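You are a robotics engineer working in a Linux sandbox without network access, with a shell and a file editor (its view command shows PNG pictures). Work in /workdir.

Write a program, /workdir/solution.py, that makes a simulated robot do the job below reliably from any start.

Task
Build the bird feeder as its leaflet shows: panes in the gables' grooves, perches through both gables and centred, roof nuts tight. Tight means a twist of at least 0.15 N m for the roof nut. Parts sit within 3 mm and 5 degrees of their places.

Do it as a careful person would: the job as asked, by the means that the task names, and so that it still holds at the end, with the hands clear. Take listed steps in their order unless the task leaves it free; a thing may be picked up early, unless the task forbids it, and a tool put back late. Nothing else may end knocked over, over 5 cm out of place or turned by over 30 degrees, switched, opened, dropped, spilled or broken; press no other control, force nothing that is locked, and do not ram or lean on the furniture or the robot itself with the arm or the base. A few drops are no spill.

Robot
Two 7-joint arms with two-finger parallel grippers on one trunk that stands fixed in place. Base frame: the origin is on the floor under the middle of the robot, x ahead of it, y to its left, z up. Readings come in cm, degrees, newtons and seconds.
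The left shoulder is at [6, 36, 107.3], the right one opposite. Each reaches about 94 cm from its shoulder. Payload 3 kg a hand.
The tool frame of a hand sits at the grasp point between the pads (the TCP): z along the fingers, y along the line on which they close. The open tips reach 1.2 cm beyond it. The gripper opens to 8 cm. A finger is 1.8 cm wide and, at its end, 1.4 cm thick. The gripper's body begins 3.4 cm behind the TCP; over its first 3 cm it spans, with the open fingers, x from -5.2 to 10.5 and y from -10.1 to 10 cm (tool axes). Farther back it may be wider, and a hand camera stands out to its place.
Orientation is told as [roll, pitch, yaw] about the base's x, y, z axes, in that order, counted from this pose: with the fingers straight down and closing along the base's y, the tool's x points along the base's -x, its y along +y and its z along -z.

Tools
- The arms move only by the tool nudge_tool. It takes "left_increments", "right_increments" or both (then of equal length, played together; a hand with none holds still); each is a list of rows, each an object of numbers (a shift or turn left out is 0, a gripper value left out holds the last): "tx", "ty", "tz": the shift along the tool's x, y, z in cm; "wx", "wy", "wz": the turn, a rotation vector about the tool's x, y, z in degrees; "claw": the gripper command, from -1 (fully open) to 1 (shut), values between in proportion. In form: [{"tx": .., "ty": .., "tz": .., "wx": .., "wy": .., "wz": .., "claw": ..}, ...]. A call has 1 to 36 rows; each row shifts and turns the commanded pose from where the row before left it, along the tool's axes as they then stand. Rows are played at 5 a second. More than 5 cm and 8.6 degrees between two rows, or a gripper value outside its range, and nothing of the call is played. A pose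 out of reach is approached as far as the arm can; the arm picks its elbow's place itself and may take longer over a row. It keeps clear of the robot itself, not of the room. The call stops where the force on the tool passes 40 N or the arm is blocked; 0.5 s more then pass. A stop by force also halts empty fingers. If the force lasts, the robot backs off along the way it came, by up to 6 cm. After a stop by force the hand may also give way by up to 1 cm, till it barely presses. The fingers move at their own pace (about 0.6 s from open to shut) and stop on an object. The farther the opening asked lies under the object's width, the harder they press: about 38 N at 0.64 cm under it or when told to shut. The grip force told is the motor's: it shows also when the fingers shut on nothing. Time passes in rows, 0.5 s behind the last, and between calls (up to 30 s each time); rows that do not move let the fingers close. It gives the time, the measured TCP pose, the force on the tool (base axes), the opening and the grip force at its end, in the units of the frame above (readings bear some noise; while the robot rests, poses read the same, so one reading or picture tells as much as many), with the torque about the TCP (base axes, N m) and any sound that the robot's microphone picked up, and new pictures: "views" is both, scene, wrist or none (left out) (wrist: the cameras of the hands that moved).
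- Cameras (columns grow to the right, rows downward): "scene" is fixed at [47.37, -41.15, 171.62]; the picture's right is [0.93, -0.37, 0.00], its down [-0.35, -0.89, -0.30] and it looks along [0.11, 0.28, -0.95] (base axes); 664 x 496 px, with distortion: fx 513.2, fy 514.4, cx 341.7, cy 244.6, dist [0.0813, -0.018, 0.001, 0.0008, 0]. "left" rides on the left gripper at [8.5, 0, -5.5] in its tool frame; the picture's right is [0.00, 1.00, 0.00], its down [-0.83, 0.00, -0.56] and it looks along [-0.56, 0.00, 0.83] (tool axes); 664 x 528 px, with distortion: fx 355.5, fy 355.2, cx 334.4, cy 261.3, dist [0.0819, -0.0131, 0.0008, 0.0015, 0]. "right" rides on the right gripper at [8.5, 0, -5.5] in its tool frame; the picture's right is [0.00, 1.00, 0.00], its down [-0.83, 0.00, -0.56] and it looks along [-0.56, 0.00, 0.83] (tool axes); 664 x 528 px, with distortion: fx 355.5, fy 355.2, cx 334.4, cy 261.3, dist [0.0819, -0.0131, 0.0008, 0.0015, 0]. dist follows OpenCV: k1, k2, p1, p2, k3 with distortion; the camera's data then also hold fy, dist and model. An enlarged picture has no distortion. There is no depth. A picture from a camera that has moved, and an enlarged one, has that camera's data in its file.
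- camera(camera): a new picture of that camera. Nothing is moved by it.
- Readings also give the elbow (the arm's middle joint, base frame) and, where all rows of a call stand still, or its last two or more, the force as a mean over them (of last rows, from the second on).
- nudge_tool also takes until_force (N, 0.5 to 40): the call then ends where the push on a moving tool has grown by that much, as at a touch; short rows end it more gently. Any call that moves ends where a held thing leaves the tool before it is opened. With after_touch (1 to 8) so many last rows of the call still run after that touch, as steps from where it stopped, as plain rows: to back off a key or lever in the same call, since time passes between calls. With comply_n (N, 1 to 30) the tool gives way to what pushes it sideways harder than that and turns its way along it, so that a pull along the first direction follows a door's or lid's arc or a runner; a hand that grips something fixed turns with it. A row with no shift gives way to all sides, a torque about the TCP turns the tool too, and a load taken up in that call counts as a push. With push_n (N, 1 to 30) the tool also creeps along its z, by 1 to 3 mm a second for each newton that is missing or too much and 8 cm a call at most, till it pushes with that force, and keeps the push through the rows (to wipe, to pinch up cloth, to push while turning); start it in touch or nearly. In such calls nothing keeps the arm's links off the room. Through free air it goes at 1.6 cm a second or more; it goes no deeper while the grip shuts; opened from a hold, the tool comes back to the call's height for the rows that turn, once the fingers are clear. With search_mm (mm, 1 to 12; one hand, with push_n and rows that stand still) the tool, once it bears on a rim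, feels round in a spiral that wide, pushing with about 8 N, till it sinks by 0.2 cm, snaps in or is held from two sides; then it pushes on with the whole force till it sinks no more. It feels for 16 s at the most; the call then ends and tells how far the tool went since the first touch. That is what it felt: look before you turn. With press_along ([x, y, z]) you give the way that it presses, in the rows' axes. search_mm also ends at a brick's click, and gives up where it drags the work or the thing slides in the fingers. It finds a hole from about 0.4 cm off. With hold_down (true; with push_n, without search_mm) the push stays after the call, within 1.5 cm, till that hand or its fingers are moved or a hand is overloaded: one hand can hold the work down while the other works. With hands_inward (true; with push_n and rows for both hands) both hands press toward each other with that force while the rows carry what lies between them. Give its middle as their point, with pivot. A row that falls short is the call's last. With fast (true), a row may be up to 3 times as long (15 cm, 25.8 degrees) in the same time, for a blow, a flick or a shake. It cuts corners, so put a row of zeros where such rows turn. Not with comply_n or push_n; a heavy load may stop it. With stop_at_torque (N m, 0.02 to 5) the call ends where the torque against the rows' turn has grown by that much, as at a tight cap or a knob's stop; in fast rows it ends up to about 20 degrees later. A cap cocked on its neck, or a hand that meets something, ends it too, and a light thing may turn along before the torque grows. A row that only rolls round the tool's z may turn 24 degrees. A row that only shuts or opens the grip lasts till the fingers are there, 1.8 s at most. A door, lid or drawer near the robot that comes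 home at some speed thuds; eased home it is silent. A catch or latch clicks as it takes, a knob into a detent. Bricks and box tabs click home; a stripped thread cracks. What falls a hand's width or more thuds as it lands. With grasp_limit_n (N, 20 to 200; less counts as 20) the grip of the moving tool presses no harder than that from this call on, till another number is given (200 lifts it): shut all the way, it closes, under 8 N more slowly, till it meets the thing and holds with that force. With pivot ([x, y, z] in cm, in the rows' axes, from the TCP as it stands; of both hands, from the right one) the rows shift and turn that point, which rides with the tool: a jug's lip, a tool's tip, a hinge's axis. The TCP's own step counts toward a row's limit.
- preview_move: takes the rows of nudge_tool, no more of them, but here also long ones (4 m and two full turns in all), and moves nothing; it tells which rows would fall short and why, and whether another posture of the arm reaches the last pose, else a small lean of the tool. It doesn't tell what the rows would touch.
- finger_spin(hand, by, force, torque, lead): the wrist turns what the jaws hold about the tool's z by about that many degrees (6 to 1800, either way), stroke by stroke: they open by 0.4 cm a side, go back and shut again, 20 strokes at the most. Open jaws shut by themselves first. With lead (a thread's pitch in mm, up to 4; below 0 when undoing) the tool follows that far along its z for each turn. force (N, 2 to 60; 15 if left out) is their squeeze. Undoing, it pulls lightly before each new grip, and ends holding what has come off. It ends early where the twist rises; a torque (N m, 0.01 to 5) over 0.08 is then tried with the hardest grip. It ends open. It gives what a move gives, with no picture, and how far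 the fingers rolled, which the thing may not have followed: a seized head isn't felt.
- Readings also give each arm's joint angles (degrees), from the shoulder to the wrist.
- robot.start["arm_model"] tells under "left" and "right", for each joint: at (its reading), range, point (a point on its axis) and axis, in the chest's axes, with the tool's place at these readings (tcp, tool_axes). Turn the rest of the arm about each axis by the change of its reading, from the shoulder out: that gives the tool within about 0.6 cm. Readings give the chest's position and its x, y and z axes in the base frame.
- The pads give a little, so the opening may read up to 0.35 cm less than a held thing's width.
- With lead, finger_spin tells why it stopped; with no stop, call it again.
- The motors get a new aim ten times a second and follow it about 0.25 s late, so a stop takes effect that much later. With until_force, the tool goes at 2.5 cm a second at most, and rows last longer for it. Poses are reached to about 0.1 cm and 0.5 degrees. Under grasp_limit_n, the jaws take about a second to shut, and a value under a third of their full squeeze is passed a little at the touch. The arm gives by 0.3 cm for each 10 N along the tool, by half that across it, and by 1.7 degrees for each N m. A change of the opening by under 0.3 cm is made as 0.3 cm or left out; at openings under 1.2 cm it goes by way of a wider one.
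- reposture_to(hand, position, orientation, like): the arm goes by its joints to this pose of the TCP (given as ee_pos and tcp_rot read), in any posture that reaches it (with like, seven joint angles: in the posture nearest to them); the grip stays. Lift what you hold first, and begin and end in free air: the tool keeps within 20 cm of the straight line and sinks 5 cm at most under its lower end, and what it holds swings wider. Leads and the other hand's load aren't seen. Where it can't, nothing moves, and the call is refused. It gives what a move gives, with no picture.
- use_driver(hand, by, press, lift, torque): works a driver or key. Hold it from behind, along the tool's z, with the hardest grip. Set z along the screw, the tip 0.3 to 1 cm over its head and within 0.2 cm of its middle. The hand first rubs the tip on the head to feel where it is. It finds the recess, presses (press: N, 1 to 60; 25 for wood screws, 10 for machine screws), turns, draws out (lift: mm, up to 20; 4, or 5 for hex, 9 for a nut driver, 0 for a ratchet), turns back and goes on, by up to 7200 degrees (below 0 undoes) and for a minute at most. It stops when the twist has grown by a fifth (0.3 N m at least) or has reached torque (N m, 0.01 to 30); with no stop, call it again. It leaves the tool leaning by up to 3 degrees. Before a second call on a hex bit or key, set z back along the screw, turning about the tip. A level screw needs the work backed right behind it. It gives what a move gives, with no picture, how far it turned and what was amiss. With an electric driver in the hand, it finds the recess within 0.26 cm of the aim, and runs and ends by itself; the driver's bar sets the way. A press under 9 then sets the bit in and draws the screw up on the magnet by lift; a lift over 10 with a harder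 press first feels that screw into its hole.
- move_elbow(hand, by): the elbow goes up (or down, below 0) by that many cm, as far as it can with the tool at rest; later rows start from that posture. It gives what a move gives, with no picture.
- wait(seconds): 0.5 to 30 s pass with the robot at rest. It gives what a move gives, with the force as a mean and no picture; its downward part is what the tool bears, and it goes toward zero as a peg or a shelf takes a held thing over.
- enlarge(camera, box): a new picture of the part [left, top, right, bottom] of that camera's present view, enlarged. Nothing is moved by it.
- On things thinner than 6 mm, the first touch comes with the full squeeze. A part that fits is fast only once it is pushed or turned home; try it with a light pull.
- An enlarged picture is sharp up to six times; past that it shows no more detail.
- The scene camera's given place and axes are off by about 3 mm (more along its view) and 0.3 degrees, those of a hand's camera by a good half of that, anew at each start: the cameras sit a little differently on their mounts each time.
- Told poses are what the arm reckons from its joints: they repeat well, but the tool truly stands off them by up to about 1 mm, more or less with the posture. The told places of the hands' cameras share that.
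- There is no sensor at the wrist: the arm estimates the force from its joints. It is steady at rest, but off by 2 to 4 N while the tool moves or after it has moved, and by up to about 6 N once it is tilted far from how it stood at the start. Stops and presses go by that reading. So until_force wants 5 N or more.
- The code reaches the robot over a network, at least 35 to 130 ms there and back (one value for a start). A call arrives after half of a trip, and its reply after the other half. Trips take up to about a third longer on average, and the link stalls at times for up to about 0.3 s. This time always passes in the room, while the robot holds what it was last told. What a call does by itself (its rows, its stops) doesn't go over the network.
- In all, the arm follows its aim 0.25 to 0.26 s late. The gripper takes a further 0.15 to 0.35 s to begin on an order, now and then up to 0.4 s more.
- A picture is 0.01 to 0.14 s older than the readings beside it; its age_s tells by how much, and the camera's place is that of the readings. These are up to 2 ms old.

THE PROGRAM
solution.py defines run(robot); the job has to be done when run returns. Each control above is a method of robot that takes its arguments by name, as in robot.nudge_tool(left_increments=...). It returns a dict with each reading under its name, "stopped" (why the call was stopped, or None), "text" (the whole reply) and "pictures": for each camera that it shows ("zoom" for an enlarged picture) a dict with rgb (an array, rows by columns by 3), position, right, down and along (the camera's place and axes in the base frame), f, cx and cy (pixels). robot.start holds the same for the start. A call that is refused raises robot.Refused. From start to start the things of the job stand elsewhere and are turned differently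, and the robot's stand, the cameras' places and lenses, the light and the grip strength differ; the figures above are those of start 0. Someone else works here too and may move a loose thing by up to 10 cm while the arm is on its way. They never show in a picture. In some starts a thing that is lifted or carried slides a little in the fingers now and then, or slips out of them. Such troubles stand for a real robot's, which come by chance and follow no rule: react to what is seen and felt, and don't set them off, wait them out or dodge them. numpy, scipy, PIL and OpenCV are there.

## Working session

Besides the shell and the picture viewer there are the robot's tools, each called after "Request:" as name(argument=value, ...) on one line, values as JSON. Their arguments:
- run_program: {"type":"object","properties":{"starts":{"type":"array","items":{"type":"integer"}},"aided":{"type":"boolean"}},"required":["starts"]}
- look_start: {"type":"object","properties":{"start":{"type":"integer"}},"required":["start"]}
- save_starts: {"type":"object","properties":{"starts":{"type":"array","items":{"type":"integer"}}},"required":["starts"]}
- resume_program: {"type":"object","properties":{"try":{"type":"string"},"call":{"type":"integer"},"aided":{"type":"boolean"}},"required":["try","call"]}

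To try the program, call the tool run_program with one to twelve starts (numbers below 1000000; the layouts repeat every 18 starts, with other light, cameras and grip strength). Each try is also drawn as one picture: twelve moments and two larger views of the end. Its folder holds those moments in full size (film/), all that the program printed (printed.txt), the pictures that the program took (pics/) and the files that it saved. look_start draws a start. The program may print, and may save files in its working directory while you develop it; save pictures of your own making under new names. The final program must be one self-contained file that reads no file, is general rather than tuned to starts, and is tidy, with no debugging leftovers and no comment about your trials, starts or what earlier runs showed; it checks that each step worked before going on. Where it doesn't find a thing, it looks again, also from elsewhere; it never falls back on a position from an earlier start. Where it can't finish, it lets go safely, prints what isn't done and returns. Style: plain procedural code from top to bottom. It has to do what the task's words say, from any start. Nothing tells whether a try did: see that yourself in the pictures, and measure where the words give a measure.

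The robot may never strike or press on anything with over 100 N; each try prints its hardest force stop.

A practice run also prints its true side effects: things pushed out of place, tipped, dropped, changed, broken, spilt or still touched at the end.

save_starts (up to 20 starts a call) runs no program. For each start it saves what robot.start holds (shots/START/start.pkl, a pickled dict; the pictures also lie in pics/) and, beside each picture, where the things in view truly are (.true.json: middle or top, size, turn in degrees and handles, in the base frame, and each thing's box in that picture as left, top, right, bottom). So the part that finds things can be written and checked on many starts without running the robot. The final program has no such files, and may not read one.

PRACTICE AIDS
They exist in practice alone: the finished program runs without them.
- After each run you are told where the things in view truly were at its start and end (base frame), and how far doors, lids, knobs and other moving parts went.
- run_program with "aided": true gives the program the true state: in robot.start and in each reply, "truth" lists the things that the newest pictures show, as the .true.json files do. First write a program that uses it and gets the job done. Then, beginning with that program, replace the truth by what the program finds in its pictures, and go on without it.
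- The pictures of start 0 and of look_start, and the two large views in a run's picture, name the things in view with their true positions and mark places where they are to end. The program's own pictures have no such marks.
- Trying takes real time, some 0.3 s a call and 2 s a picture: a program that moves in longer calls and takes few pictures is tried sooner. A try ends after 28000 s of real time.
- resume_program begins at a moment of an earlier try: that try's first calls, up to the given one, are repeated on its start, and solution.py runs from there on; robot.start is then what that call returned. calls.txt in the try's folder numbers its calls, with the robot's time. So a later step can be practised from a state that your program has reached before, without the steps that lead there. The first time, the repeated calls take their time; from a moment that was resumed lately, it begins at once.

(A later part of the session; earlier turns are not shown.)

```bash
cd /workdir; grep -n "arm was blocked" -B8 -A12 runs/050_start105/log.txt | cut -c1-250; grep -n "left the tool" -B6 -A25 runs/050_start109/log.txt | cut -c1-200
```

```text
49-[252s c92] take nut 1 right cost 0.9 grip [0.  0.  1.9] lean/yaw [ 0. -0.  0.] 96.0 stretch/q7 [ 55.4 -62. ]
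50-[274s c95]   fit12 nut 1 q0.90 d[0.01 0.05 0.02] [0.01 0.   0.02] sway 0.01/0.00
51-[288s c102]   took nut 1 gap 2.08 42.9
52-[301s c107]   fit13 nut 1 q0.90 d[ 0.04 -0.02  0.02] [ 0.01 -0.    0.03] sway 0.01/0.00
53-[301s c107]   put [ 63. -26.  74.] [ 0.  0. 80.]
54-[301s c107]   other ways nut 2 28 15.2s
55-[301s c107] take nut 2 right cost 6.0 grip [0.16 0.   1.83] lean/yaw [14. 10.  0.] 97.0 stretch/q7 [ 60.4 -88.1]
56-[324s c109]   fit14 nut 2 q0.92 d[0.   0.03 0.01] [ 0.01 -0.   -0.07] sway 0.00/0.00
57:[333s c114]   ! stopped in row 5 (right hand): the arm was blocked (hand on so  ([63.91, -1.33, 76.15], 3.78, '-')
58-[336s c116]   took nut 2 gap 2.06 43.1
59-[348s c121]   fit15 nut 2 q0.93 d[ 0.01 -0.05  0.03] [ 0.01 -0.01 -0.07] sway 0.01/0.00
60-[348s c121]   put [79. -8. 74.] [  -0.   -0. -120.]
61-[348s c121] take fence 1 left cost 5.2 grip [0.  0.  3.8] lean/yaw [0. 0. 0.] -86.0 stretch/q7 [ 45.8 -56. ]
62-[358s c124]   fit16 fence 1 q1.00 d[-0.  0.  0.] [-0.01 -0.   -0.03] sway 0.00/0.00
63-[369s c130]   took fence 1 gap 0.47 43.4
64-[380s c134]   fit17 fence 1 q1.00 d[0.04 0.01 0.01] [0.14 0.14 0.04] | floor q0.98 d[-0.05  0.03 -0.01] [-0.02 -0.04  0.13] sway 0.00/0.02 0.09/0.11
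65-[389s c138]   slid: left 0.01 F [-3.4, 4.0, 4.4] off [-0.05  0.05  0.01] q [  48.   53.   -5.   80.    6.   47. -139.] pred -136
66-[399s c143]   fit18 floor q0.95 d[ 0.01  0.02 -0.03] [-0.01 -0.02  0.12] sway 0.05/0.12 0.06/0.10
67-[399s c143]   fit19 fence 1 q0.99 d[-0.05  0.   -0.01] [ 0.09  0.02 -0.03] | floor q0.94 d[ 0.    0.02 -0.  ] [-0.   -0.   -0.01] sway 0.05/0.10 0.10/0.06
68-[399s c143]   seat fence 1 [-0.05  0.02 -0.01] [ 0.09  0.02 -0.03]
69-[399s c143] == fence 2
101-[595s c227] == pane 2
102-[605s c229]   elbow left [-13.  22.  48.  85. -10.  90.  35.] [26. 16.  0. 85.  5. 90. 26.]
103-[612s c232]   elbow right [ 45.   6. -47. 101.   4.  87.  -3.] [  2.   4.  -2. 101.   0.  87.  -0.]
104-[612s c233] take pane 2 left cost 0.9 grip [0.  0.  6.4] lean/yaw [0. 0. 0.] -103.0 stretch/q7 [ 58.2 -78.7]
105-[624s c236]   fit35 pane 2 q0.87 d[-0.15 -0.06  0.01] [-0.01 -0.04  0.12] sway 0.00/0.01
106-[632s c240]   took pane 2 gap 0.26 36.9
107:[633s c241]   ! stopped in row 5 (left hand): the held thing left the tool; th  ([66.71, 8.48, 93.1], 0.0, 'pane 2')
108-the left hand was stopped on its way; trying again
109-[644s c247]   cand pane 2 [(0.76, array([59.5,  7.5])), (0.75, array([59.5,  9. ])), (0.88, array([65. ,  7.5]))]
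110-[644s c247]   best036 pane 2 share 0.91 [62.66  7.85 77.17] z [-1.   -0.01 -0.02] y [-0.02 -0.01  1.  ] low 2.89 others [0.9  0.91 0.65 0.64 0.   0.37 0.4  0.37 0.23 0.25 0.28 0.25]
111-[677s c255]   best037 pane 2 share 0.76 [62.63  7.86 77.27] z [-1.   -0.01 -0.01] y [ 0.01 -0.   -1.  ] low 3.08 others [0.77 0.76 0.76]
112-[677s c255]   best038 pane 2 share 0.76 [62.63  7.86 77.27] z [-1.   -0.01 -0.01] y [ 0.01 -0.   -1.  ] low 3.08 others [0.76 0.55 0.54]
113-[677s c255] FIND pane 2 [66.72  8.53] -> (array([66.13,  7.88]), 90)
114-[677s c255]   other ways pane 2 13 3.8s
115-[677s c255] take pane 2 right cost 3.1 grip [-4.5  0.   3.5] lean/yaw [-0. -1. -0.] 90.0 stretch/q7 [ 60.7 -54.5]
116-[698s c257]   fit39 pane 2 q0.68 d[ 0.07 -0.1   0.04] [ 0.02  0.05 -0.32] sway 0.01/0.01
117-[711s c264]   took pane 2 gap 6.92 37.2
118-[711s c264]   next grip left False [5.6 0.  3.5] [-1.  0. -0.] cost 0.0
119-[711s c264]   meeting [77.5   3.   89.76] [(array([45., -0.,  0.]), 90, array([  64.,   21., -110.])), (array([-45.,  -0.,  -0.]), 0, array([ 62., -15., -20.]))]
120-[718s c268]   best040 pane 2 share 0.75 [74.04  3.29 89.76] z [-1.   -0.01  0.02] y [-0.02  0.71 -0.71] low 10.93 others [0.58 0.46 0.43]
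121-[718s c268]   held off [0.23 1.07] gap 6.92
122-[738s c274]   next grip right True [0.  0.  6.4] [ 0.  0. -1.] cost 0.0
123-[738s c274]   meeting [74.    5.47 89.97] [(array([-45.,  -0.,  -0.]), 90, array([ 62., -15.,  73.])), (array([45., -0.,  0.]), 90, array([  64.,   22., -103.]))]
124-[747s c278]   best041 pane 2 share 0.77 [74.02  2.95 92.5 ] z [ 0.   -0.71  0.71] y [-1.  0.  0.] low 11.49 others [0.67 0.66 0.67]
125-[747s c278]   held off [0.08 0.06] gap 0.26
126-[775s c288]   fit42 pane 2 q0.76 d[ 0.02 -0.01  0.02] [-0.42 -0.24 -0.01] | floor q0.70 d[ 0.09 -0.04  0.05] [-0.01  0.05 -0.01] sway 0.02/0.02 0.12/0.04
127-[775s c288]   fit43 pane 2 q0.69 d[ 0.01 -0.03  0.05] [ 0.44 -0.1   0.18] | floor q0.70 d[ 0.09 -0.04  0.05] [ 0.01  0.04 -0.01] sway 0.02/0.02 0.13/0.06
128-[791s c292]   slid: left 0.06 F [-0.9, 1.6, 0.9] off [-0.02 -0.01  0.06] q [ 15.  25.  10. 121.  -8.  35.  30.] pred 25
129-[799s c297]   fit44 floor q0.74 d[-0.07  0.03  0.03] [ 0.07 -0.03  0.03] sway 0.07/0.08 0.13/0.11
130-[799s c297]   fit45 pane 2 q0.86 d[ 0.   -0.01  0.05] [-0.02  0.08 -0.04] | floor q0.75 d[-0.01  0.04 -0.  ] [-0.01 -0.   -0.04] sway 0.05/0.12 0.20/0.06
131-[799s c297]   seat pane 2 [ 0.01 -0.05  0.05] [-0.01  0.08  0.01]
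132-[799s c297] == perch 1
```

```bash
cd /workdir && ls && wc -l p/*.py && cat p/40_job.py
```

```text
core.py
core_old.py
e.py
e1.py
ed.py
geo.py
geo2.py
lay.py
meas.py
mk.py
mont.py
mont2.py
o2.txt
off.py
p
pics
runs
shots
shots.py
solution.py
src
start0
t1.py
t10.py
t11.py
t12.py
t13.py
t14.py
t15.py
t16.py
t17.py
t18.py
t19.py
t2.py
t20.py
t21.py
t22.py
t23.py
t24.py
t25.py
t26.py
t27.py
t28.py
t29.py
t3.py
t30.py
t31.py
t4.py
t5.py
t6.py
t7.py
t8.py
t9.py
t_find.py
v.jpg
x1.py
x2.py
x3.py
x4.py
x5.py
x6.py
x7.py
xd.py
xh.py
xr.py
xs.py
   328 p/10_geometry.py
   387 p/20_vision.py
   256 p/30_motion.py
  1177 p/40_job.py
   146 p/tail.py
  2294 total

# ---------------------------------------------------------------- the parts, their grips and their seats

TRIES = 12
SLACK = 1.6             # how much wider than a part the jaws come to it
TIGHT = 0.15            # N m
PITCH, STROKE = 0.1, 110
BAR_TOP = 15.6
THREAD_START, THREAD_LENGTH = 0.36, 1.35    # below a rod's tip: where a nut takes, and where the shank begins
STEADY = (0.02, 0.04)   # the sway of a camera whose picture is to tell where things are
ON_TABLE = (0.4, 0.4, 0.06, 0.1, 0.1, 2.5)
IN_HAND = [(0.3, 0.04, 0.3, 0.3, 3, 0.3), (0.6, 0.12, 0.6, 4, 8, 1.5)]
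IN_SEAT = [(0.15, 0.05, 0.3, 1, 1, 0.5)]
IN_EARS = [(along, 0.05, 0.05, 0.1, 0.3, 0.3) for along in (0.08, 0.4, 1.5)]


def grips(width, places, leans=(0,), yaws=(0,)):
    """Grips as (the tool's pose in the part's frame, cost, width), from (x, z, cost), leans and yaws."""
    return [(frame((x, 0, z), (0, 0, yaw)) @ frame(turn=(0, lean, 0)) @ DOWN, cost + abs(lean) / 5, width)
            for x, z, cost in places for lean in leans for yaw in yaws]


def pinches(axis, width, xs, zs):
    """Places where a part may be pinched from any side, as (the axis along which the jaws shut, width, point)."""
    return [(axis, width, (x, 0, z)) for x in sorted({*xs, *np.negative(xs)}) for z in zs]


def seats(places, yaws=(0, 180)):
    """Seats in the frame of the feeder's floor, each with the poses in which a part may take it."""
    return [[frame(place, (0, 0, yaw)) for yaw in yaws] for place in places]


# entry: how far before its seat a part first meets the feeder; short: how far before it the hand lets go;
# sinks: how much lower it comes to rest; grips: those with which it can be brought to its seat
PARTS = {
    'floor': {'grips': grips(0.6, [(ROD_X, 14.3, 0)], (0, -15, 15), (90, 270))
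              + grips(0.6, [(ROD_X, 14.3, 1)], (0, -15, 15), (0, 180)),
              'pinches': []},
    'ramp': {'entry': ROD_TOP - 2, 'short': 6.8,
             'grips': grips(3.4, [(-1.45, 1.4, 0), (-1.45, 1.65, 1)]),
             'pinches': pinches(1, 3.4, (0, 2.5, 4, 5.2), [0.6]) + pinches(2, 2, (0, 2.5, 5.2), [1]),
             'seats': seats([(0, 0, 2)])},
    'fence': {'entry': 1.2, 'short': 0,
              'grips': grips(0.6, [(0, 3.8, 0), (0, 2.8, -1)]),
              'pinches': pinches(2, 3.15, (0, 1.2, 2.4, 3.6, 4.6), [1.64])
              + pinches(1, 0.6, (0, 2.4, 4.6), (0.9, 1.64, 2.4)),
              'seats': seats([(0, 4.6, 0.8), (0, -4.6, 0.8)])},
    'gable': {'entry': 1.1, 'short': 0,
              'grips': [grip for s, yaw in ((1, 0), (-1, 180)) for grip in
                        grips(1.2, [(-3.9 * s, 9.2, 0)], (0, -10, -20, -30, -40, -50), (yaw,))
                        + grips(1.2, [(3.9 * s, 9.2, 1)], (0, 10, 20, 30, 40, 50), (yaw,))],
              'pinches': pinches(2, 3.4, [6.45], [2.9]) + pinches(1, 1.2, [6.2], [2.9]) + pinches(1, 1.2, [4], (6.5, 9))
              + pinches(1, 1.2, (0, 2.5), (1.2, 10)),
              'seats': seats([(6.8, 0, 0.9)], (90,)) + seats([(-6.8, 0, 0.9)], (-90,))},
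    'pane': {'entry': 7.6, 'short': 0,
             'grips': grips(0.3, [(0, 6.4, 0)], (0, -10, 10, 20)),
             'pinches': pinches(2, 7, (0, 0.9, 1.8, 2.7, 3.6, 4.5, 5.5), [3.5])
             + pinches(1, 0.3, (0, 2.8, 5.6), (0.9, 3.5, 6.1)),
             'seats': seats([(0, 2.6, 4.38), (0, -2.6, 4.38)])},
    'perch': {'entry': 16.9, 'short': 2.6, 'sinks': 0.08,
              'grips': grips(0.9, [(8.3, 0, 0), (8.3, 0.82, 1)], yaws=(0, 180)),
              'pinches': pinches(1, 0.9, (0, 2, 4, 6, 8.3), [0]),
              'seats': [[frame((0, 6.4 * s, 3.78), (-roll * s, 0, 0)) @ HALF_TURN for roll in (4, 8, 14)]
                        for s in (1, -1)]},
    'roof': {'entry': 3.8, 'short': 0,
             'grips': grips(1.8, [(0, 5.3, 0)]),
             'pinches': pinches(1, 1.8, (0, 3, 6, 8.5), [4.6]),
             'seats': seats([(0, 0, 9.6)])},
    'bar': {'entry': ROD_TOP - 14.8, 'short': 0,
            'grips': grips(1.6, [(0, 1.38, 0)]),
            'pinches': pinches(1, 1.6, (0, 3, 4.7), [0.4]) + pinches(2, 0.8, (3, 4.7), [0.4])
            + pinches(0, 2.8, [0], [2.4]),
            'seats': seats([(0, 0, 14.8)])},
    'nut': {'entry': 0, 'short': 0, 'sinks': ROD_TOP - BAR_TOP,
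            'grips': grips(2.2, [(0, 1.9, 0)]),
            'pinches': pinches(1, 2.2, [0], [1.25]),
            'seats': seats([(ROD_X, 0, ROD_TOP), (-ROD_X, 0, ROD_TOP)], (STROKE / 2,))},
}
STEPS = ['ramp', 'fence 1', 'fence 2', 'gable 1', 'gable 2', 'pane 1', 'pane 2', 'perch 1', 'perch 2', 'roof', 'bar',
         'nut 1', 'nut 2']
LAST_CHECKS = ['nut 1', 'perch 1', 'perch 2']      # tightening the other nut may have disturbed these
SMALL = ['bar', 'nut 1', 'nut 2']
FOR_GOOD, UPRIGHT, AS_IT_LIES = range(3)            # how well a part is put aside


def part_of(name):
    return PARTS[kind_of(name)]


def feeder():
    """The floor and all that stands on it."""
    return ['floor'] + list(riders('floor'))


def loose(but=None):
    """The small parts that are known to lie about."""
    return [name for name in SMALL if name in WORLD and name not in feeder() + [but]]


def finished_feeder(site):
    """The poses of all parts of a feeder that stands at this site."""
    places = {f'{kind} {i}': seat[0] for kind, part in PARTS.items() for i, seat in enumerate(part.get('seats', ()), 7)}
    return {'floor 7': site, **{name: site @ seat for name, seat in places.items()}}


# ---------------------------------------------------------------- finding

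def first_places():
    """The parts that come in the rack and on the rest, each with its holder and its pose there."""
    places = {name: ('rack', frame((x, 0, 0.68 if 'gable' in name else 0.6), (0, 0, 90)))
              for name, x in RACK_SLOTS.items()}
    return {**places, 'perch 1': ('rest', frame((0, 2.1, 1.61))), 'perch 2': ('rest', frame((0, -2.1, 1.61)))}


def riders(holder):
    """The parts that stand in or on a thing, with their poses in its frame."""
    stored = {name: place for name, (other, place) in STORED.items() if other == holder}
    return {**SEATED, **stored} if holder == 'floor' else stored


def lose(name):
    """Notes that a thing is to be looked for, first of all near its last place."""
    LOST[name] = middle_of(name, WORLD[name])[:3, 3]
    STORED.pop(name, None)


def groups():
    """What is to be seen on the table: each group maps names to poses in a frame on the table top."""
    names = ['rack', 'rest', 'floor'] + sorted(STEPS, key=lambda name: name != 'roof')
    away = list(SEATED) + list(STORED) + [name for name, _ in HELD.values()]
    return [{name: frame((0, 0, 0.45 * (kind_of(name) == 'perch'))), **riders(name)}
            for name in names if name not in away]


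def overview(places):
    """Pictures of the table from high above, one for each (hand, x, y)."""
    pictures = []
    for hand, x, y in places:
        if abs(reading(OTHER[hand], 'ee_pos')[1] - y) < 38:
            park(OTHER[hand])
        travel(hand, frame((x, y, 114), (0, 12, 0)) @ DOWN, opening=8, exactly=False)
        raise_elbow(hand)
        pictures.append(dict(with_colours(snapshot(hand)), place=(hand, x, y)))
        if (hand, x, y) in BEFORE:
            pictures[-1]['changed'] = changes(pictures[-1], BEFORE[hand, x, y])
    return pictures


def try_pose(group, pose, pictures):
    """Fits a group near a pose; gives the share of its edges that was found and the poses of all things."""
    start = {**WORLD, **{name: pose @ place for name, place in group.items()}}
    poses, found, _ = fit(pictures, [(list(group), frame(pose[:3, 3]), (0.5, 0.5, 0.03, 0.05, 0.05, 3))], start)
    return np.mean(sorted(found.values())[-6:]), poses


def still_there(group, pictures):
    """Whether the pictures show a group where it was last seen; its poses are brought up to date."""
    name = next(iter(group))
    if name not in WORLD or name in LOST:
        return False
    share, poses = try_pose(group, at_rest(name, WORLD[name]) @ inv(group[name]), pictures)
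    if share > 0.52:
        WORLD.update(poses)
    return share > 0.52


def close_views(name, pose):
    """Pictures of a part's surroundings from its left, from the front and from its right."""
    middle, pictures = middle_of(name, pose)[:3, 3], []
    around = middle + block(-1, 1, -1, 1, -0.3, 0.3) * (2 + np.ptp(shape_of(name)['corners'], axis=0).max() / 2)
    for bearing in (100, 180, 260):
        view = viewpoint((*middle[:2], max(middle[2], TABLE + 2)), bearing, 60, 33)
        hand = nearest_hand(view[None])
        park(OTHER[hand])
        travel(hand, within_reach(hand, view), opening=8, exactly=False)
        pictures.append(with_colours(snapshot(hand, around)))
    return pictures


def look_alikes(name, pose):
    """The poses of a part that may be mistaken for this one."""
    centre = frame(shape_of(name)['middle'])
    poses = list(pose @ centre @ frame(turn=180 * np.eye(4, 3, -1)) @ inv(centre))
    if kind_of(name) == 'nut':
        attitudes = [(0, 0), (0, 180)] + [(yaw, 90) for yaw in range(0, 360, 15)]
        poses += [middle_of(name, pose) @ frame(turn=(0, 0, yaw)) @ frame(turn=(0, pitch, 0)) @ inv(centre)
                  for yaw, pitch in attitudes]
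    return [pose for pose in poses if kind_of(name) != 'fence' or pose[2, 2] > -0.5]


def likely_places(name, pictures, sightings):
    """Points where a missing part may be: where things have changed or have its colour, and under where it fell."""
    places = changed_places(name, pictures)
    clusters = [(middle_of(name, pose)[:3, 3], 0.8, len(places) // 8 + 20) for pose in sightings]
    clusters += [((*LOST[name][:2], TABLE + 4), 2.5, len(places) // 2 + 50)] if name in LOST else []
    places = np.vstack([places] + [at + RANDOM.normal(size=(count, 3)) * spread for at, spread, count in clusters])
    for other, pose in WORLD.items():
        if kind_of(other) == kind_of(name) == 'nut':
            places = places[norm(places - pose[:3, 3]) > 4]
    return places


def find_tumbled(name, pictures, sightings, last):
    """Looks for a part that may lie any way up, and then at the likeliest places from close by."""
    places, visited = likely_places(name, pictures, sightings), []
    guesses = sightings + [pose @ frame((x, 0, 0)) for pose in last for x in (0, -1, 1, -2, 2, -3, 3)]
    guesses += improved(name, pictures, any_way_up(name, places)) if len(places) else []
    for pose, share in ranked_fits(name, pictures, guesses):
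        middle = middle_of(name, pose)[:3, 3]
        if share > 0.4 and len(visited) < 3 and all(norm(middle - other) > 3 for other in visited):
            visited.append(middle)
            views, near = close_views(name, pose), middle + RANDOM.normal(size=(500, 3)) * 0.7
            pose, _ = ranked_fits(name, views, [pose] + improved(name, views, any_way_up(name, near)))[0]
            pose, share = ranked_fits(name, views, look_alikes(name, pose))[0]
            if share > (0.5 if kind_of(name) == 'pane' else 0.62):
                bodies = [([name], middle_of(name, pose), (0.05, 0.05, 0.05, 0.5, 0.5, 0.5))]
                bodies += [([holder, *riders(holder)], WORLD[holder], np.divide(ON_TABLE, 2))
                           for holder in ('floor', 'rack') if holder in WORLD]
                poses = fit(views, bodies, {**WORLD, name: pose})[0]
                return {**poses, name: at_rest(name, poses[name])}
    return None


def find(group, pictures):
    """Looks for a group all over the table and notes its poses; tells whether it was found."""
    last = {name: WORLD.pop(name) for name in group if name in WORLD}
    name, results = next(iter(group)), []
    for colour, pose in likely_poses(group, pictures):
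        pose = pose @ HALF_TURN if name == 'floor' and pose[0, 0] < 0 else pose
        if colour > 0.25 and all(apart(pose, other)[0] > 1.5 for other in WORLD.values()):
            share, poses = try_pose(group, pose, pictures)
            results.append(((share > 0.6) * share * (0.5 + colour), poses))
    merit, result = max(results, key=lambda entry: entry[0], default=(0, None))
    result = result if merit else None
    if BEFORE and len(group) == 1 and kind_of(name) in PARTS:
        result = find_tumbled(name, pictures, [poses[name] for _, poses in results], last.values())
    WORLD.update(result or last)
    return result is not None


OVERVIEWS = [[('left', 60, 8), ('right', 60, -36)], [('right', 64, -16)], [('left', 52, -4), ('right', 66, -46)]]


def survey(needed):
    """Checks that everything lies where it was last seen, and looks for what does not.

    A small part that stays hidden is no hindrance until it is needed.
    """
    missing, seen = [group for group in groups() if not HELD or 'floor' in group], []
    for places in OVERVIEWS:
        if missing:
            pictures = overview(places)
            seen += pictures
            if 'top' not in STATE:
                map_table(pictures)
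            missing = [group for group in missing if not still_there(group, pictures)]
            missing = [group for group in missing if not find(group, pictures)]
            missing = [group for group in missing if list(group) not in (['rack'], ['rest'])]
    for name in (next(iter(group)) for group in missing):
        if name in needed or name not in SMALL:
            raise Trouble(f'the {kind_of(name)} is not to be found')
        WORLD.pop(name, None)
    if not HELD:
        LOST.clear()
        BEFORE.clear()
        BEFORE.update({picture['place']: picture for picture in seen})
        map_clutter(seen)


def refine(hand, names):
    """Corrects the pose of a group of things from a new picture; tells whether it is still there."""
    picture = snapshot(hand, corners_of(names), STEADY)
    poses, found, _ = fit([picture], [(names, frame(WORLD[names[0]][:3, 3]), ON_TABLE)])
    if max(found.values()) > 0.5:
        WORLD.update(poses)
    return max(found.values()) > 0.5


def calibrate(hand):
    """Finds how the hand's camera sits on its mount by looking at the floor with the wrist turned four ways."""
    park(OTHER[hand])
    centre, pictures = WORLD['floor'][:3, 3], []
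    bearing = posture(hand, raised(WORLD['floor'], 20) @ DOWN)[1]
    for twist, aside in ((85, 3), (-5, -3), (-95, 3), (-185, -3)):
        pose = frame(centre + (0, 0, 20.5), (0, 0, bearing + SIDE[hand] * twist)) @ frame((-2, aside, 0)) @ DOWN
        travel(hand, within_reach(hand, pose), opening=8)
< truncated lines 360-923 >
...""
    for seat, *_ in part_of(name)['seats'] if kind_of(name) == 'perch' else ():
        holes = carry(inv(WORLD[name]) @ WORLD['floor'] @ seat, np.array([(-6.8, 0, 0), (6.8, 0, 0)]))
        if np.all(np.abs(holes) < (9.7, 0.5, 0.5), axis=1).any():
            return raised(seat, -part_of(name)['sinks'])
    return None


def roll(hand, angle, step=22, **options):
    """Turns the hand about its fingers, clockwise as seen from above; tells whether it was stopped."""
    count = int(abs(angle) / step) + 1
    rows = [{'wz': float(angle / count)}] * count
    return bool(call('nudge_tool', **{f'{hand}_increments': rows}, **options)['stopped'])


def grip_anew(hand, pose):
    """Opens the fingers a little, turns back to the pose and shuts them on the nut again."""
    HELD.pop(hand, None)
    set_opening(hand, 3)
    roll(hand, wrap(lean_and_yaw(tool(hand))[1] - lean_and_yaw(pose)[1]))
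    play(hand, [pose] * 2)
    if not shut_on(hand, 2.2):
        raise Trouble('the nut is not on its rod')


def upright(pose):
    """The tool's pose with the fingers straight down."""
    return frame(pose[:3, 3], (0, 0, lean_and_yaw(pose)[1])) @ DOWN


def screw_on(hand, seat):
    """Runs the nut down most of its thread in strokes that keep the fingers off the hanger's loop."""
    play(hand, [before_seat(hand, seat, -depth) for depth in np.arange(0.28, 0.56, 0.04)], until_force=5)
    top = upright(before_seat(hand, seat, -THREAD_START))
    for stroke in range(19):
        if stroke:
            grip_anew(hand, raised(top, -PITCH * stroke * STROKE / 360))
        roll(hand, STROKE, stop_at_torque=0.45)


def dragged(hand, name):
    """Whether the nut in the fingers has taken the feeder round with it."""
    picture = snapshot(hand, corners_of(feeder()), STEADY)
    poses, _, _ = fit([picture], [(feeder(), WORLD[name], (0.1, 0.1, 0.04, 0.1, 0.1, 10))])
    turned = yaw_of(inv(WORLD['floor']) @ poses['floor']) < -4
    if turned:
        WORLD.update(poses)
    return turned


def tighten(name):
    """Turns a nut until trial twists keep meeting the tight torque, or it drags the feeder, which takes more."""
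    grip, _, width = PARTS['nut']['grips'][0]
    hand = nearest_hand(WORLD[name] @ grip @ frame(turn=[(0, 0, 0), (0, 0, STROKE)]))
    park(OTHER[hand])
    travel(hand, raised(WORLD[name] @ grip, 5), opening=width + SLACK)
    if not refine(hand, feeder()):
        raise Trouble('the feeder is not where it was')
    pose, met, tight = upright(WORLD[name] @ grip), [], False
    if glide(hand, pose, 0.8, until_force=9):
        raise Trouble('the hand met something on its way to the nut')
    while not tight and len(met) < 20:
        grip_anew(hand, pose)
        met.append(roll(hand, 10, 8, stop_at_torque=TIGHT + 0.02))
        tight = dragged(hand, name)
        for _ in range(1 if met[-1] else 6):
            if not tight:
                roll(hand, 16, 9, stop_at_torque=0.45)
                tight = dragged(hand, name)
        tight = tight or sum(met[-5:]) > 3
    let_go(hand)
    glide(hand, raised(tool(hand), 5), 1.5)
    if not tight:
        raise Trouble('the nut does not get tight')


def insert(hand, seat):
    """Brings the held part into its seat and lets go of it."""
    name = HELD[hand][0]
    part = part_of(name)
    if kind_of(name) == 'perch':        # it lines up beyond the table's edge, so it comes by way of the feeder's side
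        beside = before_seat(hand, shifted(seat, (0, 0.7 * seat[1, 3], 0)), 3)
        travel(hand, raised(beside, max(height_needed(hand, [beside]) - beside[2, 3], 0)), exactly=False)
    for _ in range(4):
        line_up(hand, seat)
        left = slide_home(hand, seat)
        expect_held(hand)
        if left < 0.17:
            break
        glide(hand, before_seat(hand, seat, part['entry'] + 1.2), 0.8)
    else:
        raise Trouble(f'the {kind_of(name)} does not go in')
    if kind_of(name) == 'nut':
        screw_on(hand, seat)
    let_go(hand)
    SEATED[name] = raised(seat, -part.get('sinks', 0))
    WORLD[name] = WORLD['floor'] @ SEATED[name]
    if kind_of(name) == 'perch':
        glide(hand, shifted(tool(hand), 3 * way_out(name)), 0.8)
        centre_perch(name, shifted(WORLD[name], part['short'] * way_out(name)))
    else:
        glide(hand, within_reach(hand, raised(tool(hand), max(TABLE + 21 - reading(hand, 'ee_pos')[2], 4))), 1.5)


def plan_seat(name, ways):
    """The best of the ways to take a part for one of its free seats, with that seat; or None."""
    part = part_of(name)
    free = [seat for variants in part['seats'] for seat in variants
            if all(apart(seat, other)[0] > 2 or kind_of(taken) != kind_of(name) for taken, other in SEATED.items())]
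    goals = [WORLD['floor'] @ seat for seat in free]
    choice = plan(name, ways, goals, way_out(name) * max(part['entry'], 12), part['short'])
    return choice and dict(choice, seat=free[choice['goal']])


def next_grip(name, giver, held, gap):
    """How the other hand could take a held part over: with a grip for its seat, or else by one of its ends."""
    fingers, body = carry(held, hand_points(gap, 1)), shape_of(name)['cloud']

    def possible(options):
        ways = []
        for turn, grip, cost, width in options:
            pose, opening = turn @ grip, width + SLACK
            if abs(pose[:3, 2] @ held[:3, 2]) < 0.65 and clearance(pose, opening, body, -8 * pose[:3, 2]) > 0.3:
                room = clearance(pose, opening, fingers, -12 * pose[:3, 2])
                if room > 1.5:
                    ways.append({'hand': OTHER[giver], 'take': pose, 'grip': grip, 'width': width,
                                 'cost': cost + 4 * (3 - room)})
        return ways

    part, middle = part_of(name), shape_of(name)['middle']
    ends = [(frame(), jaws, abs(point[2] - middle[2]), width) for axis, width, point in part['pinches']
            for jaws in around(axis, point, 90) if axis == 1 and jaws[0, 2] * point[0] < -4]
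    choice = plan_seat(name, possible([(turn, *grip) for grip in part['grips'] for turn in turns_of(name)]))
    return choice or min(possible(ends), key=lambda way: way['cost'], default=None)


def cost_with_hand_over(name, way):
    """The cost of a way to take a part, with that of passing it on to a grip for its seat."""
    onward = next_grip(name, way['hand'], way['grip'], way['width'])
    return way['cost'] + (10 if not onward else 0 if 'seat' in onward else 2)


def meeting(giver, take):
    """The pose of a part, low over a free stretch of the table, at which both hands are at ease with it."""
    name = HELD[giver][0]
    tools = {giver: inv(HELD[giver][1]), OTHER[giver]: take}
    between = Rotation.align_vectors([(0, 1, 0)], [tools['right'][:3, 2] - tools['left'][:3, 2]])[0]
    turns = np.array([frame(turn=(roll, 0, yaw)) @ frame(turn=(0, pitch, 0))
                      for roll in (0, -15, 15) for yaw in (0, -25, 25) for pitch in range(0, 360, 15)])
    turns = turns @ frame(turn=between.as_rotvec(degrees=True)) @ frame(-shape_of(name)['middle'])
    cells = GRID[::6, ::6][STATE['rim'][::6, ::6] > 9]
    poses = (frame(cells + (0, 0, 24))[:, None] @ turns).reshape(-1, 4, 4)
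    points = obstacles([name])
    room = least(room_map(points[points[:, 2] > TABLE + 3.5]), frame(cells), np.zeros((1, 3)))
    cost = np.repeat(np.maximum(12 - room, 0), len(turns)) / 2 + np.abs(poses[:, 1, 3]) / 7.5
    for hand, grip in tools.items():
        fingers = (poses @ grip)[:, :3, 2]
        cost += strain(hand, poses @ grip) + strain(hand, poses @ grip @ frame((0, 0, -12)))
        cost += 20 * np.maximum(fingers[:, 2] + 0.7, 0) + 20 * np.maximum(fingers[:, 0], 0)
    pose = poses[np.argmin(cost)]
    stands = [(hand, pose @ grip @ frame((0, 0, -back))) for hand, grip in tools.items() for back in (0, 6, 12)]
    return raised(pose, 2 + max(height_needed(hand, [stand]) - stand[2, 3] for hand, stand in stands))


def look_at_held(hand):
    """Finds how a part that was pinched hangs in the fingers; gives by how much that differs from the thought."""
    name, thought = HELD[hand]
    surroundings = (corners_of([name])[:, None] + block(-1, 1, -1, 1, -1, 1)).reshape(-1, 3)
    pictures = [with_colours(snapshot(camera, surroundings)) for camera in HANDS]
    shifts, turns = RANDOM.normal(size=(2, 3000, 3))
    guesses = tool(hand) @ frame(shifts * (0.5, 0.2, 0.4), turns * (8, 20, 6)) @ thought
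    WORLD.pop(name)
    WORLD[name], share = ranked_fits(name, pictures, [tool(hand) @ thought] + improved(name, pictures, guesses))[0]
    if share < 0.5:
        raise Trouble(f'the {kind_of(name)} is not seen in the hand')
    HELD[hand] = name, inv(tool(hand)) @ WORLD[name]
    return apart(inv(thought), inv(HELD[hand][1]))


def errand_of(choice):
    """What is to be done with a part once it has been taken in this way."""
    return insert if 'seat' in choice else hand_over, choice['hand'], choice.get('seat')


def hand_over(giver, _):
    """Passes the held part to the other hand in the air, or else lays it down to be taken anew."""
    (name, grip), taker = HELD[giver], OTHER[giver]
    choice = next_grip(name, giver, inv(grip), reading(giver, 'finger_gap'))
    if not choice:
        lay_down(giver)
        raise Trouble(f'the {kind_of(name)} cannot be handed over')
    travel(giver, meeting(giver, choice['take']) @ inv(HELD[giver][1]))
    travel(taker, WORLD[name] @ choice['take'] @ frame((0, 0, -12)), opening=choice['width'] + SLACK)
    expect_held(giver)
    distance, angle = look_at_held(giver)
    if distance > 0.7 or angle > 8:
        raise Trouble(f'the {kind_of(name)} hangs askew in the fingers')
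    goal = WORLD[name] @ choice['take']
    stopped = glide(taker, goal @ frame((0, 0, -3.5))) or glide(taker, goal, 0.5, until_force=9)
    if stopped or apart(tool(taker), goal)[0] > 0.35 or not shut_on(taker, choice['width']):
        set_opening(taker, choice['width'] + SLACK)
        glide(taker, goal @ frame((0, 0, -12)))
        raise Trouble(f'the {taker} hand did not get hold of the {kind_of(name)}')
    let_go(giver)
    HELD[taker] = name, inv(choice['grip'])
    STATE['errand'] = errand_of(choice)
    glide(giver, tool(giver) @ frame((0, 0, -12)))
    expect_held(taker)


def fetch(name):
    """Brings a part to a free seat; one that lies badly is first freed, set up or passed between the hands."""
    choice = plan_seat(name, usual_ways(name))
    at_least = AS_IT_LIES if kind_of(name) == 'nut' else UPRIGHT
    if not choice and name in SMALL + ['ramp'] and move_aside(name, WORLD['floor'], at_least):
        raise Trouble(f'the {kind_of(name)} had to be set up first')
    if not choice:
        ways = other_ways(name) if kind_of(name) != 'nut' else []
        choice = plan_seat(name, [way for way in ways if way['cost'] < ways[0]['cost'] + 3])
        choice = choice or min(ways, key=lambda way: cost_with_hand_over(name, way), default=None)
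        if (not ways or ways[0]['cost'] > 9) and drag(name):
            raise Trouble(f'the {kind_of(name)} had to be drawn out first')
    if not choice:
        raise Trouble(f'the {kind_of(name)} cannot be taken from where it lies')
    STATE['errand'] = errand_of(choice)
    take(name, choice)
    finish_errand()


def check_seat(name):
    """Looks whether a part sits in its place; a perch that does not is centred, another part is to be taken out."""
    offset = off_seat(name)
    distance, angle = apart(frame(), offset)
    if distance < (0.17 if kind_of(name) == 'perch' else 0.25) and (angle < 4 or kind_of(name) in ('perch', 'nut')):
        return
    if kind_of(name) == 'perch':
        centre_perch(name, WORLD[name] @ frame((offset[0, 3], 0, 0)))
    elif kind_of(name) != 'nut':
        STORED[name] = 'floor', SEATED.pop(name) @ offset
    raise Trouble(f'the {kind_of(name)} is {distance * 10:.0f} mm and {angle:.0f} degrees off its place')


def install(name):
    """Does the leaflet's step for one part, as far as it is not done yet, and checks it."""
    if name not in SEATED and seat_around(name) is not None:
        SEATED[name] = seat_around(name)
        pose, WORLD[name] = WORLD[name], WORLD['floor'] @ SEATED[name]
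        if apart(pose, WORLD[name])[0] < 0.17:
            return
        centre_perch(name, pose)
    if name not in SEATED:
        for small in loose(name):
            if on_top(small):
                clear_away(small, WORLD['floor'])
            elif 'ramp' in SEATED and not fit_for_later(small, WORLD[small], WORLD['floor']):
                move_aside(small, WORLD['floor'], FOR_GOOD)
        fetch(name)
    if kind_of(name) == 'nut':
        tighten(name)
    check_seat(name)


def recover():
    """Opens the hands that hold nothing; one that has lost its part also backs away from it."""
    for hand in HANDS:
        slipped = hand in HELD and not holding(hand)
        if slipped:
            name = HELD.pop(hand)[0]
            lose(name)
            WORLD[name] = STATE['taken from']
        if hand not in HELD and reading(hand, 'finger_gap') < 7:
            set_opening(hand, min(reading(hand, 'finger_gap') + 1.2, 8))
        if slipped:
            glide(hand, within_reach(hand, tool(hand) @ frame((0, 0, -7))))


def do(step, *arguments):
    """Does a step after a look over the table; after trouble it looks again and tries once more."""
    for tries_left in range(TRIES - 1, -1, -1):
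        try:
            survey(arguments)
            finish_errand()
            return step(*arguments)
        except (Trouble, STATE['robot'].Refused) as trouble:
            print(f'{trouble}' + '; trying again' * bool(tries_left))
            recover()
    raise Trouble('giving up')


def calibrate_both():
    for hand in HANDS:
        if hand not in MOUNT:
            calibrate(hand)


def withdraw():
    """Puts down what is still in a hand, if possible in its holder, and takes both hands away."""
    for hand, (name, _) in list(HELD.items()):
        holder, place = first_places().get(name, (None, None))
        with contextlib.suppress(Trouble, STATE['robot'].Refused):
            lay_down(hand, WORLD[holder] @ place @ turns_of(name) if holder else ())
    for hand in HANDS:
        with contextlib.suppress(Trouble, STATE['robot'].Refused):
            park(hand)


def assemble(steps):
    """Does the steps in their order; gives those that are left undone."""
    for index, name in enumerate(steps):
        try:
            do(install, name)
        except Trouble:
            return steps[index:]
    return []


def run(robot):
    STATE.update(robot=robot, reading=dict(robot.start))
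    STATE['clutter'] = np.array([(x, y, 91) for x in range(46, 92, 2) for y in range(-70, 30, 2)])
    STORED.update(first_places())
    try:
        do(set_up_floor)
        do(calibrate_both)
        left_over = assemble(STEPS + LAST_CHECKS)
    except Trouble:
        left_over = STEPS
    withdraw()
    print('Not done: ' + ', '.join(left_over) if left_over else 'The feeder is built.')
```

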